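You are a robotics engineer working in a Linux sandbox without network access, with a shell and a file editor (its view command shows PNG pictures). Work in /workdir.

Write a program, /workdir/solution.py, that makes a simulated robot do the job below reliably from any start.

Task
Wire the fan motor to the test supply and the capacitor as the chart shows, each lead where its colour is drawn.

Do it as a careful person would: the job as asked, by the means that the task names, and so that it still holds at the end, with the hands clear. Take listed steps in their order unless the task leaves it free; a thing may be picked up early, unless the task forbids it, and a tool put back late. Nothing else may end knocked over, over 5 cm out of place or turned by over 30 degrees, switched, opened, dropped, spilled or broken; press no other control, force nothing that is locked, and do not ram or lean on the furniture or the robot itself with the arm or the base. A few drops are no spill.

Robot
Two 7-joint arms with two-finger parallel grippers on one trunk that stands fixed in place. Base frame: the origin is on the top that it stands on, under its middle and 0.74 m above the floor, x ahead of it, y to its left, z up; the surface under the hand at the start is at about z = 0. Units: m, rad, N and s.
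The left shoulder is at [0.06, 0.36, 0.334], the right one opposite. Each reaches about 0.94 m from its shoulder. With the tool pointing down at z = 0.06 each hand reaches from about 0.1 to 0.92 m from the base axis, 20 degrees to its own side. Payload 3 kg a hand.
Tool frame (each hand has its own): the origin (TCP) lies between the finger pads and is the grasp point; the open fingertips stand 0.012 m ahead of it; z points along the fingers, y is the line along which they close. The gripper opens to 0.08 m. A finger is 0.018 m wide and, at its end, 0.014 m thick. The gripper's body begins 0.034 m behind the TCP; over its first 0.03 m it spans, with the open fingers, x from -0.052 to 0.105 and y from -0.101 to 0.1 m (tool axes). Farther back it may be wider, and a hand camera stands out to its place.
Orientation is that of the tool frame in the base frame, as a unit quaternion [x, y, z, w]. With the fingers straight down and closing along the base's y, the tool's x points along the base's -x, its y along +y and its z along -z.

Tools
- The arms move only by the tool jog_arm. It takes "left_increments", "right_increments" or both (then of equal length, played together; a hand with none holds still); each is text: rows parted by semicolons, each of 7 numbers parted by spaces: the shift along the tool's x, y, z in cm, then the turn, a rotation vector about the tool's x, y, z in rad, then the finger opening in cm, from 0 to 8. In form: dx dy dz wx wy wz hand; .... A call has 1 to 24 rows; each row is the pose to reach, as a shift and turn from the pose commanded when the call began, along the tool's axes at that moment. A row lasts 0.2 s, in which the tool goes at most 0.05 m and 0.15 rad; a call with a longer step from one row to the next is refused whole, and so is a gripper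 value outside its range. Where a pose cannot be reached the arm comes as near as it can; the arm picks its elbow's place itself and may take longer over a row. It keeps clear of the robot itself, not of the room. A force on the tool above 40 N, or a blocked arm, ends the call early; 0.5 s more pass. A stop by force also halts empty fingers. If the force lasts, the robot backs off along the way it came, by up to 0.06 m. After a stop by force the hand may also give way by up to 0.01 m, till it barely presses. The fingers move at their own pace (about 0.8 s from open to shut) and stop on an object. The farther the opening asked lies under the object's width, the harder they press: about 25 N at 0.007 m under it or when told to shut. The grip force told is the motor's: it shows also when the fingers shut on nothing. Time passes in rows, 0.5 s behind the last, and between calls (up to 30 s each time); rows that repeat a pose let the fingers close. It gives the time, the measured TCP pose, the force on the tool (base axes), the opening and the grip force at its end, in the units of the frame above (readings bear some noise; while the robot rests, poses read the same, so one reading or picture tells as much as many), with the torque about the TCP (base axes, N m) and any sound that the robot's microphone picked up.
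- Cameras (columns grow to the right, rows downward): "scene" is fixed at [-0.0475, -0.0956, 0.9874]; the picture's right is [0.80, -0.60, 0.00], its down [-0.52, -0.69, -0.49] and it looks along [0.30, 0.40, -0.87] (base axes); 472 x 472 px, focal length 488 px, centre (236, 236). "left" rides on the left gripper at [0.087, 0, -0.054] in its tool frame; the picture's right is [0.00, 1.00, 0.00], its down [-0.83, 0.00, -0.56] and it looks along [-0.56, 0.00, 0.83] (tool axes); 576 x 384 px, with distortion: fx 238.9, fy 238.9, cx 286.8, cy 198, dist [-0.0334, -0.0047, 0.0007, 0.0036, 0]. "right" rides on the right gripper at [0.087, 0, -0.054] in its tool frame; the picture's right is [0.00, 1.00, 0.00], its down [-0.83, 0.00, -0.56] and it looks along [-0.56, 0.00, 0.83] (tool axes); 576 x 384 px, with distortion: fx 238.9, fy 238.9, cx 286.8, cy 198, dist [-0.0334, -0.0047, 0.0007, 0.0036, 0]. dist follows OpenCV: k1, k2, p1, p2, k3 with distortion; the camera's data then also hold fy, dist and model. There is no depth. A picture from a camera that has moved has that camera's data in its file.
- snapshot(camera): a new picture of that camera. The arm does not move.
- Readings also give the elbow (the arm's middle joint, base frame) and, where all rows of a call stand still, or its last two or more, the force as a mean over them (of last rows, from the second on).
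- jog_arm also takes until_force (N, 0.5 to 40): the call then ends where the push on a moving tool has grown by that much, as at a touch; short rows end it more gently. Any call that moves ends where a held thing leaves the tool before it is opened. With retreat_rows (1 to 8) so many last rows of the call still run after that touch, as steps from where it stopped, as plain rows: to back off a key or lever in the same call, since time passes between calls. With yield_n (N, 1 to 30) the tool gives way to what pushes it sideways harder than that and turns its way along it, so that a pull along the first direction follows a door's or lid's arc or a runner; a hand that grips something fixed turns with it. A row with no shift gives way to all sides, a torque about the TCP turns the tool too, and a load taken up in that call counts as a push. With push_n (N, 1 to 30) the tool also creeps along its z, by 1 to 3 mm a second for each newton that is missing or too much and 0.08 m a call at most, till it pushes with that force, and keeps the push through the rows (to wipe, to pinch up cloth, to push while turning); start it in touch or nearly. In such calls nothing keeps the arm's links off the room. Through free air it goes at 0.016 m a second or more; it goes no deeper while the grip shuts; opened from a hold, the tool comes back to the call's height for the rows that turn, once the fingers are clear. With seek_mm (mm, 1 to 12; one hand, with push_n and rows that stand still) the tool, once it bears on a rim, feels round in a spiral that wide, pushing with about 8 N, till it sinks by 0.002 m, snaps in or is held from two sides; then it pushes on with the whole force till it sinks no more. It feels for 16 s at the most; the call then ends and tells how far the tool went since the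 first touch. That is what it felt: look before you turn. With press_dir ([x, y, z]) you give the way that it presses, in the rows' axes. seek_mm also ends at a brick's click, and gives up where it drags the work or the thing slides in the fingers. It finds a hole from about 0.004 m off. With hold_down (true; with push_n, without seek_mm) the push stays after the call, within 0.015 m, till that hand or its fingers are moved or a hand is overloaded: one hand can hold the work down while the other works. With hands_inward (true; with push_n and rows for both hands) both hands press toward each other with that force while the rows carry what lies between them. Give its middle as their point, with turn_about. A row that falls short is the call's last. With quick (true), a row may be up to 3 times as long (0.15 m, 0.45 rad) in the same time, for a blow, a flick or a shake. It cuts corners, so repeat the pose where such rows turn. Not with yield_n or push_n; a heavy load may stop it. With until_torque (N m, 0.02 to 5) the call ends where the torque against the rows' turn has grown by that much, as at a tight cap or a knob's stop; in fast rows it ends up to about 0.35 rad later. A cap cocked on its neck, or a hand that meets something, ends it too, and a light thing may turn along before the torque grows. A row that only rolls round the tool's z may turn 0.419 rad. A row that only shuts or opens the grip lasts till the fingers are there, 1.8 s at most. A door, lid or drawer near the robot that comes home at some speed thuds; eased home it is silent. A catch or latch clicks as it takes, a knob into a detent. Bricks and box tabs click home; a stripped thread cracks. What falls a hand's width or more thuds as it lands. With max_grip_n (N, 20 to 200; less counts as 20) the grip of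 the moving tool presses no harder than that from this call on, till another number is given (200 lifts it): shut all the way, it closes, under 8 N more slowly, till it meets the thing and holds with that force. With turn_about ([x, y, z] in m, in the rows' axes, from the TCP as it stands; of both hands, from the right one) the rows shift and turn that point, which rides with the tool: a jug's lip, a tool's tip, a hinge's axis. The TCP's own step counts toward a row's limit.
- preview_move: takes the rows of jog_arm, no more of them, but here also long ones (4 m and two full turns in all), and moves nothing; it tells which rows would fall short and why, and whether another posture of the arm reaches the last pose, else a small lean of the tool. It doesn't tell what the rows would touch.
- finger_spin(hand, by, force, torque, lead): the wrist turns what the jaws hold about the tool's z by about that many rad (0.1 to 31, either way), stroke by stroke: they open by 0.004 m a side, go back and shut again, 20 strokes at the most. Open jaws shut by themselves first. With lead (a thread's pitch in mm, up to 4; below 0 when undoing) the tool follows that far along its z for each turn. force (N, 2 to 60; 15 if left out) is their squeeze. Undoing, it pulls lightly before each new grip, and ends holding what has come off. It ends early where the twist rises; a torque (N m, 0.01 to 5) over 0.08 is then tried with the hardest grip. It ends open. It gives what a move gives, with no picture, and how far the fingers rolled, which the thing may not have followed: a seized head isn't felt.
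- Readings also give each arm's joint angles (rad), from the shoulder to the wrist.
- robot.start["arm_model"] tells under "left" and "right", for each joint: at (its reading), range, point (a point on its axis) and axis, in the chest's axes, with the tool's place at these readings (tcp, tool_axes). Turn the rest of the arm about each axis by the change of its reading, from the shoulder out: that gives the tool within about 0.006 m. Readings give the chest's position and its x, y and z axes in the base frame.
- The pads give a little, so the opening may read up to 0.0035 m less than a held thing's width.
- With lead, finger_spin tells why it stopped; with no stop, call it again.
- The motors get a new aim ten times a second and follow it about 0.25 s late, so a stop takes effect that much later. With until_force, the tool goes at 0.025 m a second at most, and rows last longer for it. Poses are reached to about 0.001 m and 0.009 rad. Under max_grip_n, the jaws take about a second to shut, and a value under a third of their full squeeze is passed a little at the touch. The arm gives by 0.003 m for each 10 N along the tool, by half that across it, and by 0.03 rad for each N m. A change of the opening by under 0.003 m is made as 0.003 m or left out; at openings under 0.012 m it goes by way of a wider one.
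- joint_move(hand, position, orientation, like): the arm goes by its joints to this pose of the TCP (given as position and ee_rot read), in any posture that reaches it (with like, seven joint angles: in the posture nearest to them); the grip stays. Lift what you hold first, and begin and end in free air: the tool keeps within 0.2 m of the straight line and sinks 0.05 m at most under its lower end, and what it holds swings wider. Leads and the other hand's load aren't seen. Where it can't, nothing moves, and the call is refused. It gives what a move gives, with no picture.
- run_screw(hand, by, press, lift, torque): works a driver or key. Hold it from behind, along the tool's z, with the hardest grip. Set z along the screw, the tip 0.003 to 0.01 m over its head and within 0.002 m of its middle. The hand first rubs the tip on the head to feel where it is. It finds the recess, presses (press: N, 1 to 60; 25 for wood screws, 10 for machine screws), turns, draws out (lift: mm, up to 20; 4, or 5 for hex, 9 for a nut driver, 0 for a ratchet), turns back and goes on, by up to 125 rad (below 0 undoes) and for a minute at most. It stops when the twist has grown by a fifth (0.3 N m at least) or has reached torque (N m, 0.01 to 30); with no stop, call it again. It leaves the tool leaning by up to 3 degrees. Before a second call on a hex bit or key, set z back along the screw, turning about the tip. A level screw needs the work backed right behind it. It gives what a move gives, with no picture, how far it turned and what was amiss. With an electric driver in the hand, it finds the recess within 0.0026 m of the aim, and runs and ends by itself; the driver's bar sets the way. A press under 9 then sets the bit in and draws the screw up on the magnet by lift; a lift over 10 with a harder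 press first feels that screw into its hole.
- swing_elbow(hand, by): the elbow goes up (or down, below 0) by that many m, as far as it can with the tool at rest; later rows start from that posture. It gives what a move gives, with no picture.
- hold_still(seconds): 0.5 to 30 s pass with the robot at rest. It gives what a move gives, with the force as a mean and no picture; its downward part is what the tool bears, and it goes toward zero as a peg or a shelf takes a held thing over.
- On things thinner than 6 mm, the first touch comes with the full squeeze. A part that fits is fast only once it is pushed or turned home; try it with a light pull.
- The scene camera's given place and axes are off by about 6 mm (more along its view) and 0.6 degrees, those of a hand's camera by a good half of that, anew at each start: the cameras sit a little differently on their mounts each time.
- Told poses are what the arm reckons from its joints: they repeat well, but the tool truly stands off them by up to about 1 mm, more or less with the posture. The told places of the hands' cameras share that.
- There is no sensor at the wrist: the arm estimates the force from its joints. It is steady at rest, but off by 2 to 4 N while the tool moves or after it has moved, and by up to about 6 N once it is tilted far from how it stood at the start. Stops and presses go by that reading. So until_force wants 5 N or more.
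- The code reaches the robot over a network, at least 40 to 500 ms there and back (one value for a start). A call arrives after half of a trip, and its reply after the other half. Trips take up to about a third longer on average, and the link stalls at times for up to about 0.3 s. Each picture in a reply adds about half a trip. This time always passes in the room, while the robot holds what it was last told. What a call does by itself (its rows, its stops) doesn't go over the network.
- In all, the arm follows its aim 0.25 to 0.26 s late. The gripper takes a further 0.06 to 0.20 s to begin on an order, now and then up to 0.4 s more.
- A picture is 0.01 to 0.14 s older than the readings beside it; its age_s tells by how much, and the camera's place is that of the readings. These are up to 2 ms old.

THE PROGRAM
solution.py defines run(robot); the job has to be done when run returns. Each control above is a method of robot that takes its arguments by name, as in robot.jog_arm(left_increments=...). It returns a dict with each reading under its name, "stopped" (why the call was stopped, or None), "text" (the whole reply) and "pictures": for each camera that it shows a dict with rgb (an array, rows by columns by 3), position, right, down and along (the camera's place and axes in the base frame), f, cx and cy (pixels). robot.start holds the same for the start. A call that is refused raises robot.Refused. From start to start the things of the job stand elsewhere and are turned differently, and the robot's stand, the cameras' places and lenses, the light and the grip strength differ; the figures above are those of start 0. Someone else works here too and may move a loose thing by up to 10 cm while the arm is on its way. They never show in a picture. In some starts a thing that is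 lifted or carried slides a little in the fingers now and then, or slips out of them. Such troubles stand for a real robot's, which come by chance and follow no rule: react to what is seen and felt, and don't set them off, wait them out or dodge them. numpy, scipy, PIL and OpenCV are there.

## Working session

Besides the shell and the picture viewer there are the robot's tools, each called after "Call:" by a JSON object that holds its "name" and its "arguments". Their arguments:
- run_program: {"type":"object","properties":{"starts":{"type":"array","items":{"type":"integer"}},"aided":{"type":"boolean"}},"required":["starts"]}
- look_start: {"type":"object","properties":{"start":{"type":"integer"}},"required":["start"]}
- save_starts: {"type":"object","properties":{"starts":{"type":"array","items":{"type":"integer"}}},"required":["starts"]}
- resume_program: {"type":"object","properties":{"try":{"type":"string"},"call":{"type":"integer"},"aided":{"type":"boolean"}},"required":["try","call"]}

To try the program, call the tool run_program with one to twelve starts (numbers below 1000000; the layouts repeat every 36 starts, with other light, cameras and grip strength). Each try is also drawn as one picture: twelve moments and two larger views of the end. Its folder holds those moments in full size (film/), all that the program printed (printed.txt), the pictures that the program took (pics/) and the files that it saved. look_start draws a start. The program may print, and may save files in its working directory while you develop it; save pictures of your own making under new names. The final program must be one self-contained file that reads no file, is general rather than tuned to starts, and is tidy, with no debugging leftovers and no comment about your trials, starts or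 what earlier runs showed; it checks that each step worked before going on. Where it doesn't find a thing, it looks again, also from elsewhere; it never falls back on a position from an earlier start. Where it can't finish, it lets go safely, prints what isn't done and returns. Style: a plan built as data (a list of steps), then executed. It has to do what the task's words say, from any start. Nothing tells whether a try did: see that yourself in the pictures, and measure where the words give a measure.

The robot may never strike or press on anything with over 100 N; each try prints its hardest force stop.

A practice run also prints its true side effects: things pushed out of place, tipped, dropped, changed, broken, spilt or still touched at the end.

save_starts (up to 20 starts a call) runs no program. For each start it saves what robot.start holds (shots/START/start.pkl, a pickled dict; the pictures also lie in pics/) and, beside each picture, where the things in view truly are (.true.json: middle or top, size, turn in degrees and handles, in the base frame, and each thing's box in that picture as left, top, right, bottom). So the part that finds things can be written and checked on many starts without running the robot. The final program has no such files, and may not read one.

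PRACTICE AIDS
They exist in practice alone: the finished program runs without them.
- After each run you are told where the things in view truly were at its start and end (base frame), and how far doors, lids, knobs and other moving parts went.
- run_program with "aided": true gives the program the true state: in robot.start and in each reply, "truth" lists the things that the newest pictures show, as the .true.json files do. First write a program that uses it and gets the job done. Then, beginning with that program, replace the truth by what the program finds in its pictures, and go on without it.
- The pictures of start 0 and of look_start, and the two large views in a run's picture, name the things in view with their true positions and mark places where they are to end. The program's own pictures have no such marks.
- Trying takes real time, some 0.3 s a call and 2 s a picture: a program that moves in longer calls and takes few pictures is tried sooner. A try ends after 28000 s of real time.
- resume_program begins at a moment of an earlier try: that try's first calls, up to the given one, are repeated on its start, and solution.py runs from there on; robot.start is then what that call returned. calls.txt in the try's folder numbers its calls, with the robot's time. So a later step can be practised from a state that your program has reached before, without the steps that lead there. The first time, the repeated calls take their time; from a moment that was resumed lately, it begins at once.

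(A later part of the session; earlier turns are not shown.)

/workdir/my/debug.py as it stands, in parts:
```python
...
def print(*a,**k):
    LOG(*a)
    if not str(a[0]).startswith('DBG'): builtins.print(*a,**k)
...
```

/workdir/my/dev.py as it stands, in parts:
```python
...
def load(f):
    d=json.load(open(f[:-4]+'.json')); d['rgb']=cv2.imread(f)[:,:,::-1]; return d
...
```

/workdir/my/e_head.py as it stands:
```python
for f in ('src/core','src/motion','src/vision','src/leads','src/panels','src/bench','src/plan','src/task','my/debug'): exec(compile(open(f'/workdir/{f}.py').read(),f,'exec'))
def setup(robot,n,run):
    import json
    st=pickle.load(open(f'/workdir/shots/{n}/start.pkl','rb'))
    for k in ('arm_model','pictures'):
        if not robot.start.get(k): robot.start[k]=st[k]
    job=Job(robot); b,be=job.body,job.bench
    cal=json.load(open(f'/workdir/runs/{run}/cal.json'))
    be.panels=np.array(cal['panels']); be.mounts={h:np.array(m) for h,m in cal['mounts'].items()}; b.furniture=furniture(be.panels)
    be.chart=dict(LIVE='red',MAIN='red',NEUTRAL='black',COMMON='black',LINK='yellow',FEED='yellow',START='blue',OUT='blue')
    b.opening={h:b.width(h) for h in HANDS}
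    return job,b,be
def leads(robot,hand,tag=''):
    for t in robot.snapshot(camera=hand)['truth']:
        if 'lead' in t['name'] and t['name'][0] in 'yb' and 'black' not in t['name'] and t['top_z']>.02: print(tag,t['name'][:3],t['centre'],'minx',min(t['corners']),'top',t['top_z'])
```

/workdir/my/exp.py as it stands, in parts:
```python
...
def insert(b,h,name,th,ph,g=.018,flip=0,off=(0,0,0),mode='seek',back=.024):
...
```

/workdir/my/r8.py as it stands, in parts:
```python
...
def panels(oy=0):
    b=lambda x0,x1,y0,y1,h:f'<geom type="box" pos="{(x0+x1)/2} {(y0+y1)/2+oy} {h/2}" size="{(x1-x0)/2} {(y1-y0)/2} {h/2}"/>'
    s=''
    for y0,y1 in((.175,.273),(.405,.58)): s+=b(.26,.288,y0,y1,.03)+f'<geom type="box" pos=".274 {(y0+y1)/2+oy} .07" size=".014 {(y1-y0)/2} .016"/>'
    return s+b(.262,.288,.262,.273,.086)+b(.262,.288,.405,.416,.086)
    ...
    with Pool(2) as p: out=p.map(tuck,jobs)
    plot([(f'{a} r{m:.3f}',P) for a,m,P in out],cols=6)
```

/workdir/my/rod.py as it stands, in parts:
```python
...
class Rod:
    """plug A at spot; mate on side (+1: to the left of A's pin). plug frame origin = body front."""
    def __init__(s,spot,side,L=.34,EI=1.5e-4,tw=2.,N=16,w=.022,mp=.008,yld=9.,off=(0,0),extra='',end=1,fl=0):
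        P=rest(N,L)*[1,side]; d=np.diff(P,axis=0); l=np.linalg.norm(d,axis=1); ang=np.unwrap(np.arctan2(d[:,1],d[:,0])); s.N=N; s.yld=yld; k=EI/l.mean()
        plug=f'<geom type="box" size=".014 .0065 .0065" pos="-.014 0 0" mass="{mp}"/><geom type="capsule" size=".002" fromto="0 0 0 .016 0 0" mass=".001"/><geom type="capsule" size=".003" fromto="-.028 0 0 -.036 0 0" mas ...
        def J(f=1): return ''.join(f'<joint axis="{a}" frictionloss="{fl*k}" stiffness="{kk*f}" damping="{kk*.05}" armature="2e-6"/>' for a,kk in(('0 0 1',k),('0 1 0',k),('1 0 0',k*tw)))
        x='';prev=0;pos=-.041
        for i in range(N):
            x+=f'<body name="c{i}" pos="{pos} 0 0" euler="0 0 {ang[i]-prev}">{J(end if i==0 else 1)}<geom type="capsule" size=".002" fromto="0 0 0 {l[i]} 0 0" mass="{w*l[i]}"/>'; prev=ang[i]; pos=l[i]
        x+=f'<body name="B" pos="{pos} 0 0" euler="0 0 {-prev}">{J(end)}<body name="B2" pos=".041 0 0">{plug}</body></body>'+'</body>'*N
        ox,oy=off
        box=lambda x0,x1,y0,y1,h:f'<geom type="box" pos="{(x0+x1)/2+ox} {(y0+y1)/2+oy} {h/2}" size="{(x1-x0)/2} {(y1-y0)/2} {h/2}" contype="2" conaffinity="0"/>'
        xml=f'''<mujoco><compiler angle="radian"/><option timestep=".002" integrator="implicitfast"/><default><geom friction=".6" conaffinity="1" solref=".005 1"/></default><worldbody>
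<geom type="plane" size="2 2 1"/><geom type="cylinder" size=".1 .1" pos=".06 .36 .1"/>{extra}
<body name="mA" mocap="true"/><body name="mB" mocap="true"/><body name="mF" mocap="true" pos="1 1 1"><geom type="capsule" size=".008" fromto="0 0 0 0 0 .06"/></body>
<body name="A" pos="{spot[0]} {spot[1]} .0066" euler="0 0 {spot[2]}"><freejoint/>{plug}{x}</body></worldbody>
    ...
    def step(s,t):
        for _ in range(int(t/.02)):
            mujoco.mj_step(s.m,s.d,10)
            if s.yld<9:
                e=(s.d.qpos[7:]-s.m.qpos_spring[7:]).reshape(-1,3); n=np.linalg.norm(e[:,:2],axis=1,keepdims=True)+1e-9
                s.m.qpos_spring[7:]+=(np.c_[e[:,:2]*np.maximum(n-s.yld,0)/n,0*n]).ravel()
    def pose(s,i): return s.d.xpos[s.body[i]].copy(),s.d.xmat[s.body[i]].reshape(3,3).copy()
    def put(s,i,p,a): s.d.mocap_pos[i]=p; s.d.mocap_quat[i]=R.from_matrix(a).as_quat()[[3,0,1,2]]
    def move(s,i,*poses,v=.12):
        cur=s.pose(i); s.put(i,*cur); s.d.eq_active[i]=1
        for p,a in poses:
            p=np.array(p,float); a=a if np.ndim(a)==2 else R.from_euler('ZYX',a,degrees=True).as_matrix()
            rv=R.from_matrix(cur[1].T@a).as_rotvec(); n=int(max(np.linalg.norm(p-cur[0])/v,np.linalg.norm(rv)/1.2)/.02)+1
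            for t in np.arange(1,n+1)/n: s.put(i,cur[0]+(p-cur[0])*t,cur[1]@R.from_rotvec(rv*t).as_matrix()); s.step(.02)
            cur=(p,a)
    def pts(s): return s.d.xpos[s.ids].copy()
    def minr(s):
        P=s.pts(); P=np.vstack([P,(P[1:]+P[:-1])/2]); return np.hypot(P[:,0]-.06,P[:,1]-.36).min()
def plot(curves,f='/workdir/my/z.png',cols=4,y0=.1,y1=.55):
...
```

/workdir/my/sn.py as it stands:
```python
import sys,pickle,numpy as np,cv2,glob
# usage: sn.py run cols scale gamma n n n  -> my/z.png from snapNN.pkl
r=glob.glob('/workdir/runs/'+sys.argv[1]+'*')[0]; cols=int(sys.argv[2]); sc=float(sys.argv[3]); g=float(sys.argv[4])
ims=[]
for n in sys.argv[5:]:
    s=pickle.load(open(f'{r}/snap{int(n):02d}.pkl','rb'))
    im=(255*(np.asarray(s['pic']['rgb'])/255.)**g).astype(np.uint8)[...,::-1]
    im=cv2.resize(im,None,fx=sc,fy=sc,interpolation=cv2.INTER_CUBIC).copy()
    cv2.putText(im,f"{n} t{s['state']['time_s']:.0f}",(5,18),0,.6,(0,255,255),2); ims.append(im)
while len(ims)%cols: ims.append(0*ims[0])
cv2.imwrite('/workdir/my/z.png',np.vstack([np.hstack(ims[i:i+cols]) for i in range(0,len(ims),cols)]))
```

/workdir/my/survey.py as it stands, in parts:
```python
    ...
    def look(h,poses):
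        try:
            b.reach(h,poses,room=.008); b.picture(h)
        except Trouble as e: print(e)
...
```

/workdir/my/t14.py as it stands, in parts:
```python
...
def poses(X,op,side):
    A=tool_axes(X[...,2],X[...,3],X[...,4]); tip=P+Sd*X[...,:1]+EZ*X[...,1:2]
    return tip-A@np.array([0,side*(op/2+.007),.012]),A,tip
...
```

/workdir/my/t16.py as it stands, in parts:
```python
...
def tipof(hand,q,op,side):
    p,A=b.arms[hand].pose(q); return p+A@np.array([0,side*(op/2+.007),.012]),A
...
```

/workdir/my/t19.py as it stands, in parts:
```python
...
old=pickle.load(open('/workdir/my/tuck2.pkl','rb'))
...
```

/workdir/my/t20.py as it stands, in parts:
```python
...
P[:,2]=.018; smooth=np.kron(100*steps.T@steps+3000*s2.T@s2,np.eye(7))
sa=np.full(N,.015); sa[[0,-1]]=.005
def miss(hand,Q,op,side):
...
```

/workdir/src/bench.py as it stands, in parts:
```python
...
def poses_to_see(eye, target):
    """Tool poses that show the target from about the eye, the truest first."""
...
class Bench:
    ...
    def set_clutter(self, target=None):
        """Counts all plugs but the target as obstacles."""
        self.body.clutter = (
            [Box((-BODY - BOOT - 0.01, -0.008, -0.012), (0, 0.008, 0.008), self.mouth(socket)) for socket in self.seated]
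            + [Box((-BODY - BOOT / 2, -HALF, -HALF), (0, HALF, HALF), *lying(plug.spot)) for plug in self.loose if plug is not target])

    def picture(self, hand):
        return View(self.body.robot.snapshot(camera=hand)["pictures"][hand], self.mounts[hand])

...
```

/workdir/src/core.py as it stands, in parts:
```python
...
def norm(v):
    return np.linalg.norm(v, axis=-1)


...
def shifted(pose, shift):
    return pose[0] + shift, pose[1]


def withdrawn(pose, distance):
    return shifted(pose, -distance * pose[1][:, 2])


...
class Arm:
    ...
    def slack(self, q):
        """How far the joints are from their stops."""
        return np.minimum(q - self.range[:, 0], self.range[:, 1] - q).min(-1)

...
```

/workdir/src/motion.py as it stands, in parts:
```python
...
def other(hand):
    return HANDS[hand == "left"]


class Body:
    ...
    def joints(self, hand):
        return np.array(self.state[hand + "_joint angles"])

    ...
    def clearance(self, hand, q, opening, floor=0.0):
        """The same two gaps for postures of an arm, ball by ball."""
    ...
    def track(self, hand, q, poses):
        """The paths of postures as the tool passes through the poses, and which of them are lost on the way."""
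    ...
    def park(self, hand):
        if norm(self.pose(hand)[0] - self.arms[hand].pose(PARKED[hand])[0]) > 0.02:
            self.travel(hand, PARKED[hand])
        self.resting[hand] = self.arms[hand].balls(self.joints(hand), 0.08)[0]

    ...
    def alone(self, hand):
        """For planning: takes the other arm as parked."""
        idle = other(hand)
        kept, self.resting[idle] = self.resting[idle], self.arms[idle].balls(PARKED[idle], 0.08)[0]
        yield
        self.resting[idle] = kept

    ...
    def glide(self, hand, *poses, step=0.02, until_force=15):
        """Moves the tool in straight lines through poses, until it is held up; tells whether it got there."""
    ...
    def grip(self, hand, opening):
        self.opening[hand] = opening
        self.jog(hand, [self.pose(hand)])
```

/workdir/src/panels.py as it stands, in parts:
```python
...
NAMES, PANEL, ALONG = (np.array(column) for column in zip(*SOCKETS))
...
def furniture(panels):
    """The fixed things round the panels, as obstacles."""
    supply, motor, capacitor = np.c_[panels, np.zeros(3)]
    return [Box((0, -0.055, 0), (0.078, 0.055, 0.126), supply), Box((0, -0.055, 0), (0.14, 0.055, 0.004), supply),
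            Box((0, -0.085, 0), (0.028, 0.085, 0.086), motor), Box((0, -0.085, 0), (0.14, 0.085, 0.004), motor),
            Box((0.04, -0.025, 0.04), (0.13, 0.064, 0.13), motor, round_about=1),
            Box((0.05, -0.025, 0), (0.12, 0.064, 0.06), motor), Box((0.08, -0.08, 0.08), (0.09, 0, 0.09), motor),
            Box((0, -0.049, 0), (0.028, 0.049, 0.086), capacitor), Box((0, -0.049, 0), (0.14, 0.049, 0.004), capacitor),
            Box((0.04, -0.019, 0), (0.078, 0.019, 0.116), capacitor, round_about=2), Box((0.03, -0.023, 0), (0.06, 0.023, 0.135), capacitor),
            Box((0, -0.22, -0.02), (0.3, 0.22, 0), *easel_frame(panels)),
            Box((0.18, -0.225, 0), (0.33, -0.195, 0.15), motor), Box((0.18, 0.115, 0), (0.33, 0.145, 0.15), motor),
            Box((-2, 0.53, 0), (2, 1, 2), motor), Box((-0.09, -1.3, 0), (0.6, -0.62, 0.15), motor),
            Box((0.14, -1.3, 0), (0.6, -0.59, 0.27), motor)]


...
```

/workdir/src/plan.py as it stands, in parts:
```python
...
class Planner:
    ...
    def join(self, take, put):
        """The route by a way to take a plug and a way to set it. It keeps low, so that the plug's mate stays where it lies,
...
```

```bash
cd /workdir; python3 - <<'E'
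s=open('src/panels.py').read()
s=s.replace("Box((0.04, -0.019, 0), (0.078, 0.019, 0.116), capacitor, round_about=2), Box((0.03, -0.023, 0), (0.06, 0.023, 0.135), capacitor),","Box((0.026, -0.026, 0), (0.078, 0.026, 0.135), capacitor, round_about=2),")
open('src/panels.py','w').write(s)
E
sed -i 's/sa=np.full(N,.015)/sa=np.full(N,.008)/; s/\[:16\] for op in(.08,.06)\]+.*),key/[:8] for op in(.08,.06)]),key/' my/t20.py; OMP_NUM_THREADS=1 python3 my/t20.py
cat > solution.py <<'E'
exec(open('/workdir/my/e_head.py').read())
def run(robot):
    job,b,be=setup(robot,5,'022_start5'); pl=job.planner
    be.seated=set(NAMES); be.set_clutter()
    o=pickle.load(open('/workdir/my/tuck3.pkl','rb'))[0]; path=o[5]; hand=o[1][0]
    ps=[b.arms[hand].pose(q) for q in path]
    b.park(other(hand)); b.grip(hand,o[1][1])
    up=b.track(hand,path[:1],[shifted(ps[0],h*EZ) for h in (.03,.06,.09)])[0][0,-1]
    b.go(hand,up)
    b.glide(hand,*ps[:7],until_force=8)
    for i in range(8,27,2):
        p=ps[i]; b.glide(hand,ps[i-1],p,until_force=10); r=b.state
        own,room=b.clearance(hand,b.joints(hand),.08)
        print('DBG',i,r[hand+'_ft_force'],r[hand+'_wrist_torque'],((b.pose(hand)[0]-p[0])*1000).round(1),round(own.min(),3),round(room.min(),3),(r['stopped'] or '')[:60])
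        be.picture(hand)
        if r['stopped'] or norm(r[hand+'_ft_force'])>9: break
    leads(robot,hand,'at')
    if i==26:
        b.glide(hand,shifted(b.pose(hand),-.012*EX),until_force=10)
        b.glide(hand,withdrawn(b.pose(hand),.08),until_force=10); print(b.state['stopped']); be.picture(hand); leads(robot,hand,'after')
        if not b.state['stopped']:
            b.park(hand); be.look('left',poses_to_see(np.array((.25,.2,.25)),np.array((.22,.34,.0)))); b.park('left')
E
```

```text
(76.4, ('right', 0.08, 1), 6, 4, 0.53) [[172, -12, -22], [177, -1, -24], [161, 6, -21], [137, 6, -16], [119, 4, -17]] 24
(80.7, ('right', 0.08, 1), 5, 5, 0.39) [[-166, -15, -39], [-178, -2, -37], [163, 5, -27], [140, 7, -19], [147, 0, -29]] 25
(82.3, ('left', 0.08, 1), 5, 3, 0.2) [[170, -13, -16], [176, -2, -21], [161, 6, -20], [138, 8, -19], [119, 9, -23]] 24
(84.8, ('right', 0.06, 1), 4, 3, 0.37) [[176, -16, -31], [174, -6, -30], [167, 1, -24], [141, 7, -16], [120, 4, -16]] 25
(89.2, ('left', 0.06, 1), 5, 3, 0.18) [[172, -14, -15], [173, -4, -19], [165, 4, -18], [141, 7, -18], [122, 9, -23]] 25
(90.9, ('right', 0.06, 1), 4, 2, 0.54) [[172, -14, -18], [174, -3, -19], [165, 4, -19], [141, 6, -15], [121, 4, -18]] 25
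(120.8, ('right', 0.08, 1), 2, 0, 0.31) [[139, -14, -42], [131, -6, -44], [127, -2, -44], [138, 3, -45], [131, 6, -42]] 28
(133.4, ('left', 0.08, 1), 2, -3, 0.15) [[169, -10, -17], [143, -5, -27], [154, 1, -27], [141, 6, -26], [147, 1, -33]] 22
(134.6, ('left', 0.06, 1), 3, -3, 0.15) [[175, -13, -14], [149, -8, -25], [158, -2, -25], [144, 6, -23], [124, 9, -27]] 22
(141.5, ('right', 0.06, 1), 0, 0, 0.34) [[126, -7, -41], [126, -2, -43], [132, -5, -44], [144, -1, -43], [130, 8, -36]] 28
(240.4, ('left', 0.06, 1), 4, 0, 0.14) [[7, 5, -5], [-1, 1, -5], [10, -4, -9], [47, -9, -13], [65, -12, -19]] 36
(261.7, ('right', 0.08, 1), 3, -1, 0.3) [[172, -17, -31], [129, 4, -15], [124, 1, 2], [124, -3, 1], [121, -7, -8]] 39
[[  0.19    0.175   0.018 172.    -12.    -22.      0.031   0.013  61.     82.   ]
 [  0.186   0.19    0.018 171.     -8.    -22.      0.025   0.015  61.     73.   ]
 [  0.178   0.205   0.02  172.     -5.    -23.      0.015   0.011  61.     73.   ]
 [  0.176   0.221   0.022 173.     -2.    -23.      0.009   0.007  61.     71.   ]
 [  0.183   0.24    0.023 177.     -1.    -24.      0.007   0.004  78.     71.   ]
 [  0.197   0.257   0.023 177.     -0.    -25.      0.006   0.006  78.     71.   ]
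 [  0.202   0.273   0.024 170.      4.    -23.      0.007   0.008  78.     87.   ]
 [  0.209   0.288   0.023 161.      6.    -21.      0.015   0.01   79.     87.   ]
 [  0.215   0.301   0.02  152.      7.    -18.      0.02    0.01   79.     46.   ]
 [  0.226   0.312   0.019 144.      7.    -16.      0.034   0.012  81.     46.   ]
 [  0.244   0.32    0.019 137.      6.    -16.      0.044   0.014  37.     71.   ]
 [  0.259   0.327   0.019 131.      5.    -16.      0.05    0.013  37.     57.   ]
 [  0.273   0.333   0.019 125.      4.    -17.      0.054   0.012  68.     68.   ]
 [  0.289   0.339   0.018 119.      4.    -17.      0.062   0.013  68.     68.   ]]
```

Call:
{"name": "resume_program", "arguments": {"try": "022_start5", "call": 296, "aided": true}}

```text
start 5: the program ran to its end; ended at 693 s after 38 calls; force stops 0; side effects: rt yellow lead is still touched; picture: runs/031_start5/film.png
truly, at the start (base frame, m): black patch lead middle [0.111, 0.849, 0.003]; black plug middle [0.102, 0.735, 0.007], turned -171.0 degrees; black plug middle [0.154, 0.744, 0.007], turned -171.0 degrees; red patch lead middle [0.399, 0.865, 0.003]; red plug middle [0.39, 0.751, 0.007], turned -171.0 degrees; red plug middle [0.442, 0.759, 0.007], turned -171.0 degrees; blue patch lead middle [0.264, -0.008, 0.003]; blue plug middle [0.3, 0.1, 0.007], turned -32.0 degrees; blue plug middle [0.344, 0.073, 0.007], turned -32.0 degrees
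truly, at the end (base frame, m): black patch lead middle [0.141, 0.593, 0.02]; black plug middle [0.248, 0.55, 0.042], turned -90.0 degrees; black plug middle [0.248, 0.625, 0.042], turned -90.0 degrees; red patch lead middle [0.16, 0.587, 0.027]; red plug middle [0.248, 0.665, 0.042], turned -90.0 degrees; red plug middle [0.248, 0.51, 0.042], turned -90.0 degrees; yellow patch lead middle [0.187, 0.352, 0.036]; yellow plug middle [0.248, 0.245, 0.042], turned -90.0 degrees; yellow plug middle [0.248, 0.47, 0.042], turned -90.0 degrees; blue patch lead middle [0.181, 0.315, 0.032]; blue plug middle [0.248, 0.205, 0.042], turned -90.0 degrees; blue plug middle [0.248, 0.43, 0.042], turned -90.0 degrees
at yel [0.187, 0.353, 0.036] minx [0.201, 0.467, 0.04] top 0.06
None
after yel [0.187, 0.352, 0.036] minx [0.201, 0.467, 0.04] top 0.06
after blu [0.181, 0.316, 0.032] minx [0.201, 0.209, 0.04] top 0.048
```

```bash
cd /workdir; cat runs/031_start5/log.txt; n=$(ls runs/031_start5/*.pkl | wc -l); python3 my/sn.py 031 4 .8 .8 $(seq 1 $n)
```

```text
DBG 8 [1.2, 0.0, -0.4] [0.14, 0.22, 0.07] [-0.1  0.2 -0.1] 0.006 0.005 
DBG 10 [-0.8, -0.3, -1.0] [-0.05, 0.03, 0.08] [-0.8 -0.1 -0.4] 0.005 0.004 
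DBG 12 [-2.1, -0.9, -0.3] [-0.03, 0.17, 0.08] [ 0.  -0.2  0.6] 0.007 -0.0 
DBG 14 [-0.1, -0.4, -0.4] [-0.09, 0.06, 0.18] [0.4 0.1 0. ] 0.015 0.005 
DBG 16 [0.7, -0.4, -0.7] [-0.03, 0.2, 0.11] [-0.1  0.2  0.2] 0.014 0.006 
DBG 18 [0.2, 0.8, -0.2] [-0.23, 0.03, 0.08] [ 0.1  0.3 -0.1] 0.016 0.004 
DBG 20 [-0.3, 0.8, -0.7] [-0.17, -0.05, 0.05] [-0.3 -0.5  0.6] 0.021 0.012 
DBG 22 [0.3, 0.2, -0.2] [-0.01, 0.06, -0.05] [ 0.9  0.1 -0.3] 0.028 0.013 
DBG 24 [-0.5, 0.1, -0.7] [-0.14, 0.06, -0.17] [-0.4  0.  -0.5] 0.032 0.012 
DBG 26 [-0.9, 0.8, -0.6] [-0.17, -0.17, -0.04] [-0.  -0.5  0.4] 0.038 0.013 
at yel [0.187, 0.353, 0.036] minx [0.201, 0.467, 0.04] top 0.06
None
after yel [0.187, 0.352, 0.036] minx [0.201, 0.467, 0.04] top 0.06
after blu [0.181, 0.316, 0.032] minx [0.201, 0.209, 0.04] top 0.048
```

View /workdir/my/z.png

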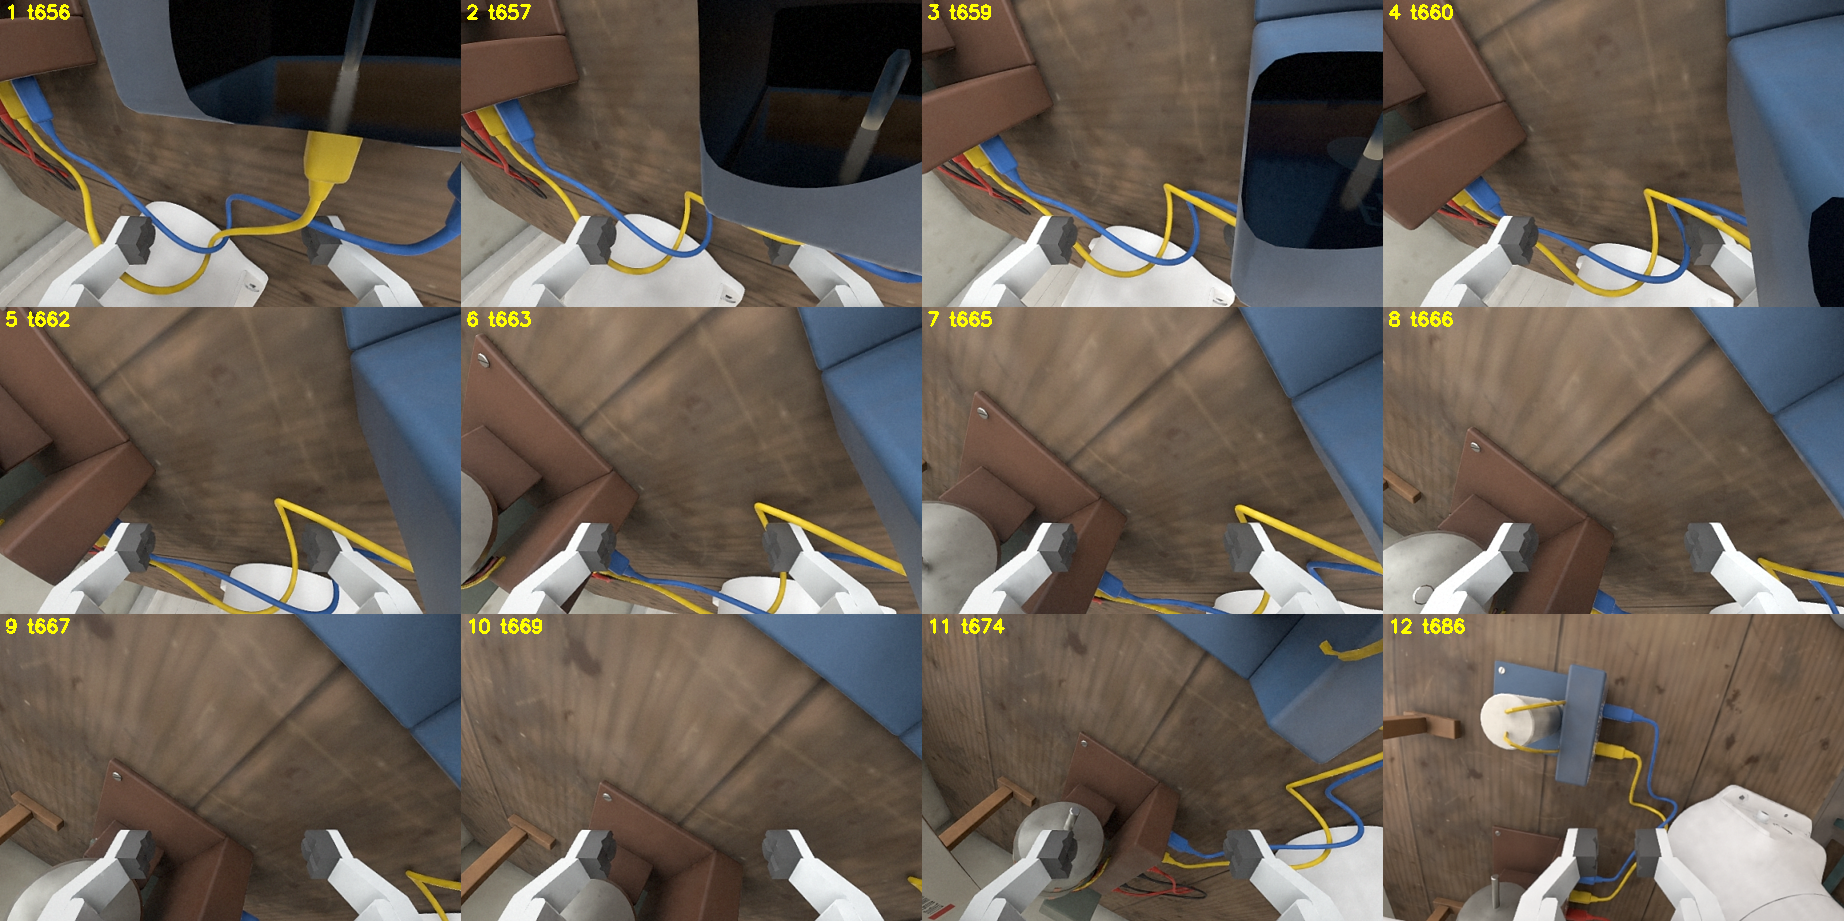

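```bash
cd /workdir; cat > my/t21.py <<'E'
exec(open('/workdir/my/t20.py').read().split("def job3")[0])
def miss(hand,Q,op,side):
    q=Q.reshape(-1,7); arm=b.arms[hand]; tip,A=tipof(hand,q,op,side); e=tip.reshape(-1,N,3)-P
    own,room=b.clearance(hand,q,op,-.015*FINGER[BALL_LINK>1])
    sp=np.hstack([np.minimum(own,room),.05*(q-arm.range[:,0]),.05*(arm.range[:,1]-q)])
    lead=(A[:,:,2].reshape(-1,N,3)*D).sum(-1); e[:,-1]=e[:,-1]*[1,.3,1]
    low=(tip[:,2]-.007*np.abs(A[:,2,1])-.009*np.abs(A[:,2,0])).reshape(-1,N)
    ty=tip[:,1].reshape(-1,N); zz=(low-np.interp(ty,[Y0,Y1],[.018,.001]))/np.interp(ty,[Y0,Y1],[.006,.002])
    return np.concatenate([np.logaddexp(0,3-sp/.003).reshape(len(e),N,-1),np.stack([(e*D).sum(-1)/sa,(e*Sd).sum(-1)/.025,zz,np.logaddexp(0,-lead*10)*.5],-1),A[:,:2,2].reshape(-1,N,2)*.5],-1)
Y0,Y1=.245,.275
def job3(o):
    hand,op,side=o[1][:3]; path=np.array([np.interp(np.linspace(0,13,N),np.arange(14),c) for c in o[5].T]).T
    with b.alone(hand):
        c,path=opt(hand,path,op,side); c,path=opt(hand,path,op,side); own,room=b.clearance(hand,path,op,-.015*FINGER[BALL_LINK>1])
    return (round(float(c),1),(hand,op,side),round(own.min()*1000),round(room.min()*1000),round(float(b.arms[hand].slack(path).min()),2),path)
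def show(o):
    tip,A=tipof(o[1][0],o[5],*o[1][1:3]); own,room=b.clearance(o[1][0],o[5],o[1][1],-.015*FINGER[BALL_LINK>1]); print(np.c_[tip,ypr(A).round(),own.min(1),room.min(1),own.argmin(1),room.argmin(1)][::2].round(3))
if __name__=='__main__':
    from multiprocessing import Pool
    with Pool(2) as p: out=sorted(p.map(job3,old[:90]),key=lambda o:o[0])
    pickle.dump(out,open('/workdir/my/tuck4.pkl','wb'))
    for o in out[:12]:
        tip,A=tipof(o[1][0],o[5],*o[1][1:3]); print(o[:5],ypr(A)[[0,8,14,20,26]].round().astype(int).tolist(),(tip[[10,12,14,16],2]*1000).round())
    show(out[0])
E
time OMP_NUM_THREADS=1 python3 my/t21.py
```

```text
Traceback (most recent call last):
  File "/workdir/my/t21.py", line 1, in <module>
    exec(open('/workdir/my/t20.py').read().split("def job3")[0])
    ~~~~^^^^^^^^^^^^^^^^^^^^^^^^^^^^^^^^^^^^^^^^^^^^^^^^^^^^^^^^
  File "<string>", line 1
    exec(open('/workdir/my/t19.py').read().split("
                                                 ^
SyntaxError: unterminated string literal (detected at line 1)

real	0m0.050s
user	0m0.039s
sys	0m0.007s
```

```bash
cd /workdir; sed -i '1s/.*/exec(open("\/workdir\/my\/t20.py").read().split("\\ndef job3")[0])/' my/t21.py; time OMP_NUM_THREADS=1 python3 my/t21.py
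```

```text
(149.6, ('right', 0.08, 1), 6, 4, 0.42) [[171, -8, -23], [177, -2, -23], [156, 6, -19], [135, 7, -21], [119, 5, -24]] [20. 14.  7.  6.]
(157.1, ('left', 0.08, 1), 5, 3, 0.16) [[169, -11, -17], [174, -4, -19], [158, 0, -21], [136, 7, -22], [117, 10, -26]] [19. 13.  7.  5.]
(157.7, ('right', 0.08, 1), 3, 3, 0.26) [[164, 1, -30], [176, -2, -29], [158, 2, -23], [134, 9, -20], [114, 11, -20]] [20. 12.  7.  5.]
(162.9, ('right', 0.08, 1), -1, -1, 0.32) [[148, -10, -45], [155, -11, -45], [163, -12, -36], [135, 9, -25], [116, 7, -19]] [23. 16.  7.  7.]
(164.8, ('right', 0.08, 1), 1, -1, 0.32) [[134, -8, -44], [136, -5, -46], [148, -13, -45], [143, 1, -38], [121, 8, -28]] [21. 17. 14.  8.]
(179.7, ('right', 0.08, 1), 0, -1, 0.63) [[136, -9, -42], [136, -6, -45], [144, -12, -46], [148, -5, -43], [124, 7, -35]] [20. 16. 14. 11.]
(187.9, ('left', 0.08, 1), 2, -3, 0.13) [[167, -9, -17], [144, -5, -27], [158, -8, -28], [140, 2, -31], [142, -2, -37]] [19. 11.  8.  7.]
(201.7, ('right', 0.08, -1), 3, 3, 0.27) [[157, 2, -7], [148, 7, -4], [130, 7, 7], [103, -10, 18], [70, -17, 15]] [13.  6.  3.  3.]
(223.6, ('right', 0.08, 1), 4, 1, 0.31) [[175, -3, -28], [177, -2, -23], [159, 8, -20], [167, 5, -33], [-149, -25, -27]] [18. 13.  6.  6.]
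(247.1, ('right', 0.08, 1), 5, 2, 0.35) [[-130, -12, -38], [-171, 10, -20], [172, 20, -6], [-162, 8, -22], [-125, -10, -14]] [23. 12.  8.  6.]
(247.1, ('right', 0.08, 1), 5, 2, 0.35) [[-130, -12, -38], [-171, 9, -21], [172, 20, -6], [-161, 8, -22], [-126, -10, -14]] [23. 12.  8.  6.]
(251.1, ('right', 0.08, 1), 4, 2, 0.33) [[-127, -16, -41], [-172, 4, -28], [169, 11, -7], [-164, 7, -22], [-125, -9, -15]] [28. 23.  8.  8.]
[[  0.191   0.175   0.022 171.     -8.    -23.      0.037   0.015  61.     82.   ]
 [  0.184   0.19    0.022 171.     -6.    -23.      0.027   0.014  61.     72.   ]
 [  0.175   0.205   0.023 172.     -3.    -23.      0.015   0.012  61.     73.   ]
 [  0.175   0.222   0.024 174.     -1.    -23.      0.009   0.006  61.     71.   ]
 [  0.187   0.241   0.024 177.     -2.    -23.      0.006   0.004  78.     71.   ]
 [  0.2     0.251   0.02  177.     -3.    -22.      0.006   0.005  78.     71.   ]
 [  0.205   0.267   0.014 168.      1.    -20.      0.008   0.004  78.     71.   ]
 [  0.21    0.294   0.007 156.      6.    -19.      0.014   0.005  79.     46.   ]
 [  0.214   0.311   0.006 147.      8.    -19.      0.019   0.007  81.     46.   ]
 [  0.224   0.32    0.005 141.      8.    -20.      0.029   0.009  81.     43.   ]
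 [  0.24    0.328   0.005 135.      7.    -21.      0.034   0.011  37.     64.   ]
 [  0.257   0.333   0.005 130.      6.    -22.      0.037   0.011  37.     57.   ]
 [  0.272   0.336   0.004 125.      5.    -23.      0.042   0.012  37.     78.   ]
 [  0.289   0.34    0.005 119.      5.    -24.      0.049   0.01   37.     68.   ]]
real	0m57.905s
user	1m46.424s
sys	0m5.572s
```

```bash
cd /workdir; sed -i 's/tuck3.pkl/tuck4.pkl/' solution.py
```

```text
(no output)
```

Call:
{"name": "resume_program", "arguments": {"try": "022_start5", "call": 296, "aided": true}}

```text
start 5: the program ran to its end; ended at 663 s after 14 calls; force stops 0; side effects: rt yellow lead is still touched; rt blue lead is still touched; picture: runs/032_start5/film.png
truly, at the start (base frame, m): black patch lead middle [0.111, 0.849, 0.003]; black plug middle [0.102, 0.735, 0.007], turned -171.0 degrees; black plug middle [0.154, 0.744, 0.007], turned -171.0 degrees; red patch lead middle [0.399, 0.865, 0.003]; red plug middle [0.39, 0.751, 0.007], turned -171.0 degrees; red plug middle [0.442, 0.759, 0.007], turned -171.0 degrees; blue patch lead middle [0.264, -0.008, 0.003]; blue plug middle [0.3, 0.1, 0.007], turned -32.0 degrees; blue plug middle [0.344, 0.073, 0.007], turned -32.0 degrees
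truly, at the end (base frame, m): black patch lead middle [0.141, 0.593, 0.02]; black plug middle [0.248, 0.55, 0.042], turned -90.0 degrees; black plug middle [0.248, 0.625, 0.042], turned -90.0 degrees; red patch lead middle [0.16, 0.587, 0.027]; red plug middle [0.248, 0.665, 0.042], turned -90.0 degrees; red plug middle [0.248, 0.51, 0.042], turned -90.0 degrees; yellow patch lead middle [0.193, 0.351, 0.035]; yellow plug middle [0.248, 0.244, 0.042], turned -89.0 degrees; yellow plug middle [0.248, 0.47, 0.042], turned -90.0 degrees; blue patch lead middle [0.199, 0.314, 0.031]; blue plug middle [0.248, 0.43, 0.042], turned -90.0 degrees
at yel [0.193, 0.351, 0.035] minx [0.201, 0.467, 0.04] top 0.058
at blu [0.199, 0.314, 0.031] minx [0.201, 0.427, 0.04] top 0.048
```

```bash
cd /workdir; grep DBG runs/032_start5/log.txt; n=$(ls runs/032_start5/*.pkl | wc -l); python3 my/sn.py 032 4 .8 .8 $(seq 1 $n)
```

```text
DBG 8 [0.4, -0.2, -0.6] [-0.03, 0.14, 0.2] [-0.5 -0.3 -0.5] 0.006 0.005 
DBG 10 [-2.2, -0.6, -0.3] [0.07, 0.0, 0.11] [-1.  -0.1 -0.1] 0.005 0.003 
DBG 12 [-2.2, -2.4, -0.9] [0.01, 0.15, -0.03] [ 0.7  0.1 -0. ] 0.009 -0.004 
DBG 14 [-1.3, 1.5, -0.4] [-0.02, 0.23, -0.09] [ -9.  -17.4   4.4] 0.01 -0.004 stopped in row 2 (right hand): the force on the tool changed
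```

View /workdir/my/z.png

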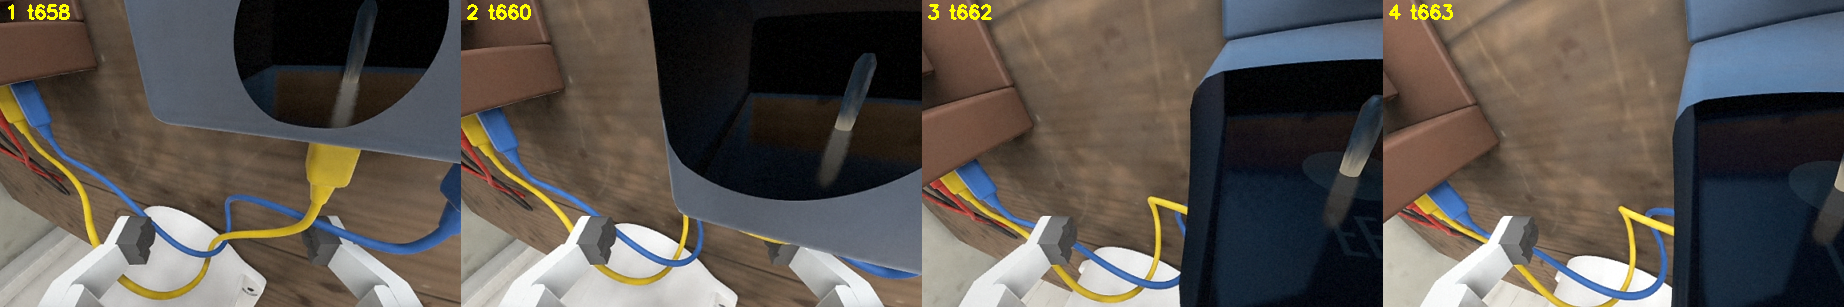

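```bash
cd /workdir; python3 - <<'E'
s=open('my/rod.py').read()
s=s.replace("""<geom type="capsule" size=".008" fromto="0 0 0 0 0 .06"/></body>""","""{hand}</body>""").replace("end=1,fl=0):","""end=1,fl=0,hand='<geom type="capsule" size=".008" fromto="0 0 0 0 0 .06"/>'):""")
open('my/rod.py','w').write(s)
E
cat > my/r9.py <<'E'
import sys,itertools,pickle; sys.path.insert(0,'/workdir/my'); from rod import *
from multiprocessing import Pool
K=dict(L=.339,EI=1.45e-4,tw=1.5,end=10,yld=.5,N=20)
def scene(skip,oy=0):
    b=lambda x0,x1,y0,y1,z0,z1:f'<geom type="box" pos="{(x0+x1)/2} {(y0+y1)/2+oy} {(z0+z1)/2}" size="{(x1-x0)/2} {(y1-y0)/2} {(z1-z0)/2}"/>'
    s=''
    for y0,y1 in((.175,.273),(.405,.58)): s+=b(.2605,.288,y0,y1,0,.036)+b(.2605,.288,y0,y1,.048,.086)
    s+=b(.2605,.288,.255,.273,0,.086)+b(.2605,.288,.405,.42,0,.086)
    for y in skip: s+=b(.232,.26,y-.0065,y+.0065,.0355,.0485)+f'<geom type="capsule" size=".003" fromto=".22 {y+oy} .042 .232 {y+oy} .042"/>'
    return s
def hand(op):
    s='<geom type="box" pos="0 0 -.06" size=".018 .098 .024"/><geom type="box" pos=".06 0 -.066" size=".045 .012 .012"/><geom type="box" pos="-.041 0 -.058" size=".011 .018 .016"/>'
    for g in(-1,1): s+=f'<geom type="box" pos="0 {g*(op/2+.007)} .002" size=".009 .007 .01"/><geom type="box" pos="0 {g*(op/2+.014)} -.02" size=".01 .008 .016" euler="{g*.3} 0 0"/>'
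    return s
def lay(y0,y1,kind,r0,r1,k=K,op=.08,oy=0):
    side={'nat':1,'hel':-1,'720':1}[kind]
    r=Rod((.15,y0-.05+oy,0),side,extra=scene([.245] if y0<.22 else [],oy),hand=hand(op),**k); y0+=oy; y1+=oy
    if kind=='720':
        r.move(1,(r.pose(1)[0]-[0,.06,0],(0,0,0)),((.15,y0-.11,.007),(0,0,0))) if 0 else None
    r.move(0,((.2,y0,.042),(0,0,0)),((.26,y0,.042),(0,0,r0)))
    p=r.pose(1)[0]; z=.085; P=[((p[0],p[1],z),(0,0,0))]
    P+=[((.225,y0+.08,z),(0,0,0)),((.235,y1,.075),(0,0,r1)),((.235,y1,.042),(0,0,r1)),((.26,y1,.042),(0,0,r1))]
    r.move(1,*P); r.step(1); return r
def sweep(r,poses,v=.06):
    cur=poses[0]; r.put(2,*cur)
    for p,a in poses[1:]:
        rv=R.from_matrix(cur[1].T@a).as_rotvec(); n=int(max(np.linalg.norm(p-cur[0])/v,np.linalg.norm(rv)/.8)/.02)+1
        for t in np.arange(1,n+1)/n: r.put(2,cur[0]+(p-cur[0])*t,cur[1]@R.from_rotvec(rv*t).as_matrix()); r.step(.02)
        cur=(p,a)
def one(a):
    y0,y1,kind,r0,r1,name=a; ps=pickle.load(open(f'/workdir/my/{name}.pkl','rb'))
    r=lay(y0,y1,kind,r0,r1); P0=r.pts(); up=np.array([0,0,.1])
    sweep(r,[(ps[0][0]+up,ps[0][1])]+ps); P1=r.pts(); p,A=ps[-1]; p=p-[.012,0,0]
    sweep(r,[ps[-1],(p,A),(p-.08*A[:,2],A)]); r.step(1)
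    return a,r.minr(),[P0,P1,r.pts()]
if __name__=='__main__':
    jobs=[(y0,y1,kind,r0,r1,name) for name in sys.argv[1:] for kind in('hel','nat') for y0,y1,r1 in((.245,.47,-20),(.205,.43,0)) for r0 in(-25,0,25)]
    with Pool(2) as p: out=p.map(one,jobs)
    plot([(f'{a} r{m:.3f}',P) for a,m,P in out],cols=6)
E
cat > my/t22.py <<'E'
exec(open("/workdir/my/t21.py").read().split("\nif __name__")[0])
for n in(3,4):
    o=pickle.load(open(f'/workdir/my/tuck{n}.pkl','rb'))[0]; pickle.dump([b.arms['right'].pose(q) for q in o[5]],open(f'/workdir/my/p{n}.pkl','wb'))
E
export OMP_NUM_THREADS=1; python3 my/t22.py; time python3 my/r9.py p3 p4
```

```text
real	0m20.461s
user	0m39.539s
sys	0m0.134s
```

View /workdir/my/z.png

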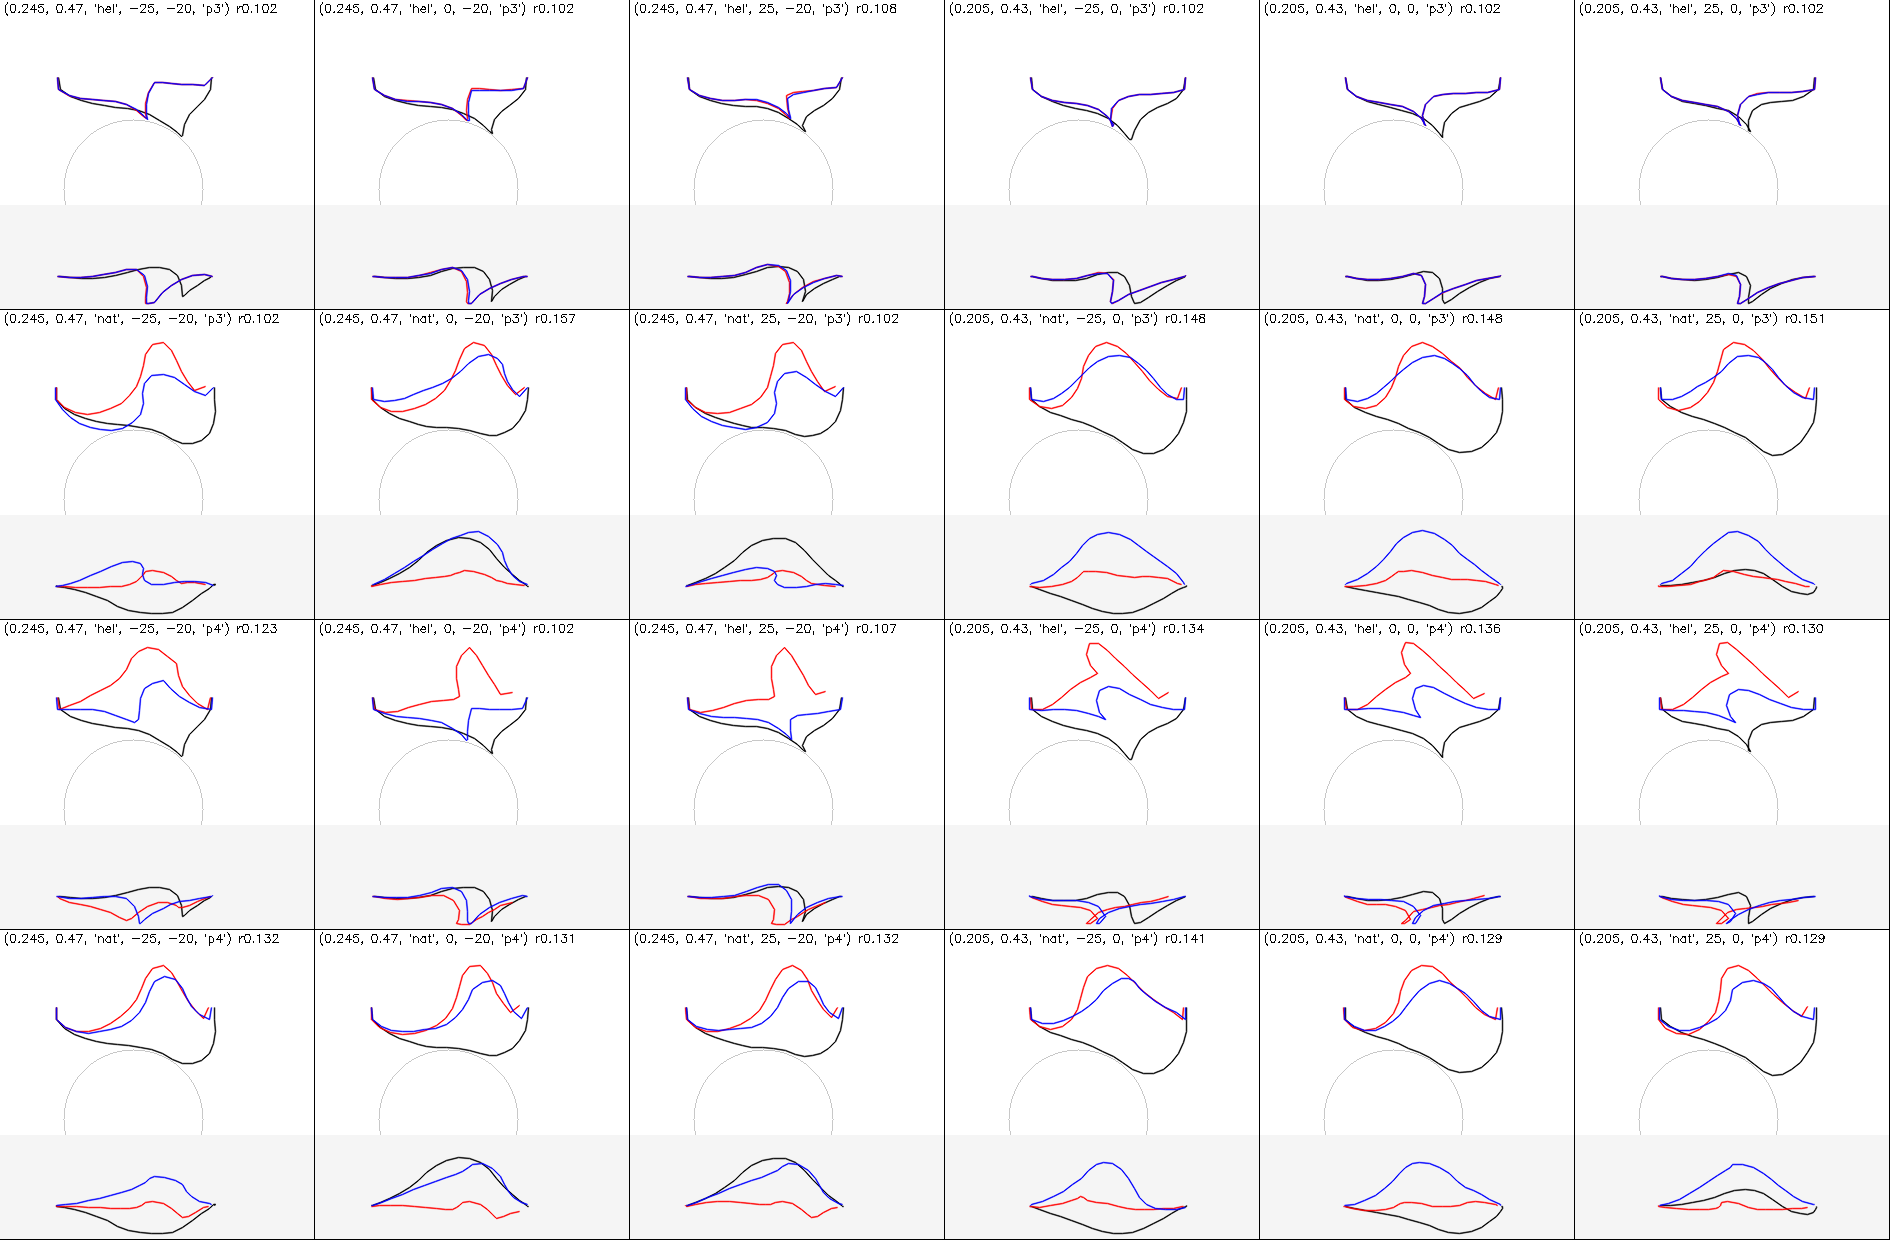

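```bash
cd /workdir; cat > my/r10.py <<'E'
import sys; sys.path.insert(0,'/workdir/my'); from r9 import *
def pull(r):
    f=np.zeros(6); t=0; mf=r.m.body('mF').id
    F=np.zeros(3)
    for i in range(r.d.ncon):
        c=r.d.contact[i]
        if mf in (r.m.geom_bodyid[c.geom1],r.m.geom_bodyid[c.geom2]): mujoco.mj_contactForce(r.m,r.d,i,f); F+=c.frame.reshape(3,3).T@f[:3]
    return np.linalg.norm(F)
def two(a):
    y0,y1,kind,r0,r1,dx,dy,yld=a; ps=pickle.load(open('/workdir/my/p4.pkl','rb'))
    ps=[(p+np.array([dx,dy,0])*np.clip((i-16)/10,0,1),A) for i,(p,A) in enumerate(ps)]
    r=lay(y0,y1,kind,r0,r1,k=dict(K,yld=yld)); up=np.array([0,0,.1])
    sweep(r,[(ps[0][0]+up,ps[0][1])]+ps); F=pull(r); p,A=ps[-1]; p=p-[.012,0,0]
    sweep(r,[ps[-1],(p,A),(p-.08*A[:,2],A)]); r.step(1)
    return r.minr(),F
if __name__=='__main__':
  with Pool(2) as p:
    for yld in(.5,.7):
      for dy in(0,.015):
        for dx in(0,.01,.02,.03):
            jobs=[(y0,y1,kind,r0,r1,dx,dy,yld) for kind in('hel','nat') for y0,y1,r1 in((.245,.47,-20),(.205,.43,0)) for r0 in(-15,15)]
            print(yld,dy,dx,' '.join(f'{m*1000:.0f}({F:.1f})' for m,F in p.map(two,jobs)),flush=True)
E
export OMP_NUM_THREADS=1; time python3 my/r10.py
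```

```text
0.5 0 0 122(0.4) 105(27.1) 134(3.1) 130(2.3) 133(0.5) 132(1.0) 130(0.8) 143(0.4)
0.5 0 0.01 145(0.6) 106(28.6) 152(3.2) 149(2.6) 142(1.4) 143(1.0) 138(0.6) 145(0.3)
0.5 0 0.02 161(0.8) 109(30.7) 158(2.5) 157(2.9) 156(2.0) 155(1.4) 146(0.9) 147(0.5)
0.5 0 0.03 165(1.4) 112(0.0) 158(1.0) 158(2.4) 166(1.3) 167(1.5) 154(0.9) 148(0.8)
0.5 0.015 0 108(0.4) 102(27.3) 146(2.9) 139(3.1) 136(1.0) 132(0.8) 131(0.7) 146(0.0)
0.5 0.015 0.01 156(0.3) 102(30.9) 156(2.6) 150(3.3) 145(0.7) 145(1.0) 140(0.6) 148(0.3)
0.5 0.015 0.02 163(0.6) 107(0.0) 158(3.1) 158(3.6) 155(0.9) 155(0.8) 148(0.6) 151(0.5)
0.5 0.015 0.03 176(1.2) 108(0.0) 158(2.5) 158(2.7) 166(1.5) 166(1.3) 154(1.0) 153(1.2)
0.7 0 0 147(0.7) 144(0.6) 156(3.0) 152(2.3) 102(1.0) 102(0.8) 131(0.3) 131(1.0)
0.7 0 0.01 154(0.8) 152(0.8) 159(2.4) 154(2.6) 143(0.6) 143(1.2) 138(0.4) 137(1.7)
0.7 0 0.02 156(1.4) 154(1.2) 159(0.7) 159(2.8) 102(1.0) 160(1.4) 145(0.5) 150(1.0)
0.7 0 0.03 159(1.7) 159(1.5) 159(1.2) 159(1.0) 102(1.6) 167(1.4) 150(1.0) 155(1.2)
0.7 0.015 0 147(0.6) 142(0.3) 159(1.5) 146(3.1) 139(1.0) 142(1.0) 132(0.3) 134(0.9)
0.7 0.015 0.01 155(0.8) 152(0.7) 159(1.7) 159(3.3) 148(0.7) 150(0.7) 140(0.4) 138(1.0)
0.7 0.015 0.02 160(0.9) 158(0.9) 159(2.7) 159(2.9) 155(1.4) 155(1.2) 148(0.6) 149(0.8)
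0.7 0.015 0.03 165(1.3) 175(1.2) 159(4.3) 159(2.1) 167(1.2) 167(1.5) 151(1.0) 155(1.1)
real	1m43.922s
user	3m24.247s
sys	0m0.153s
```

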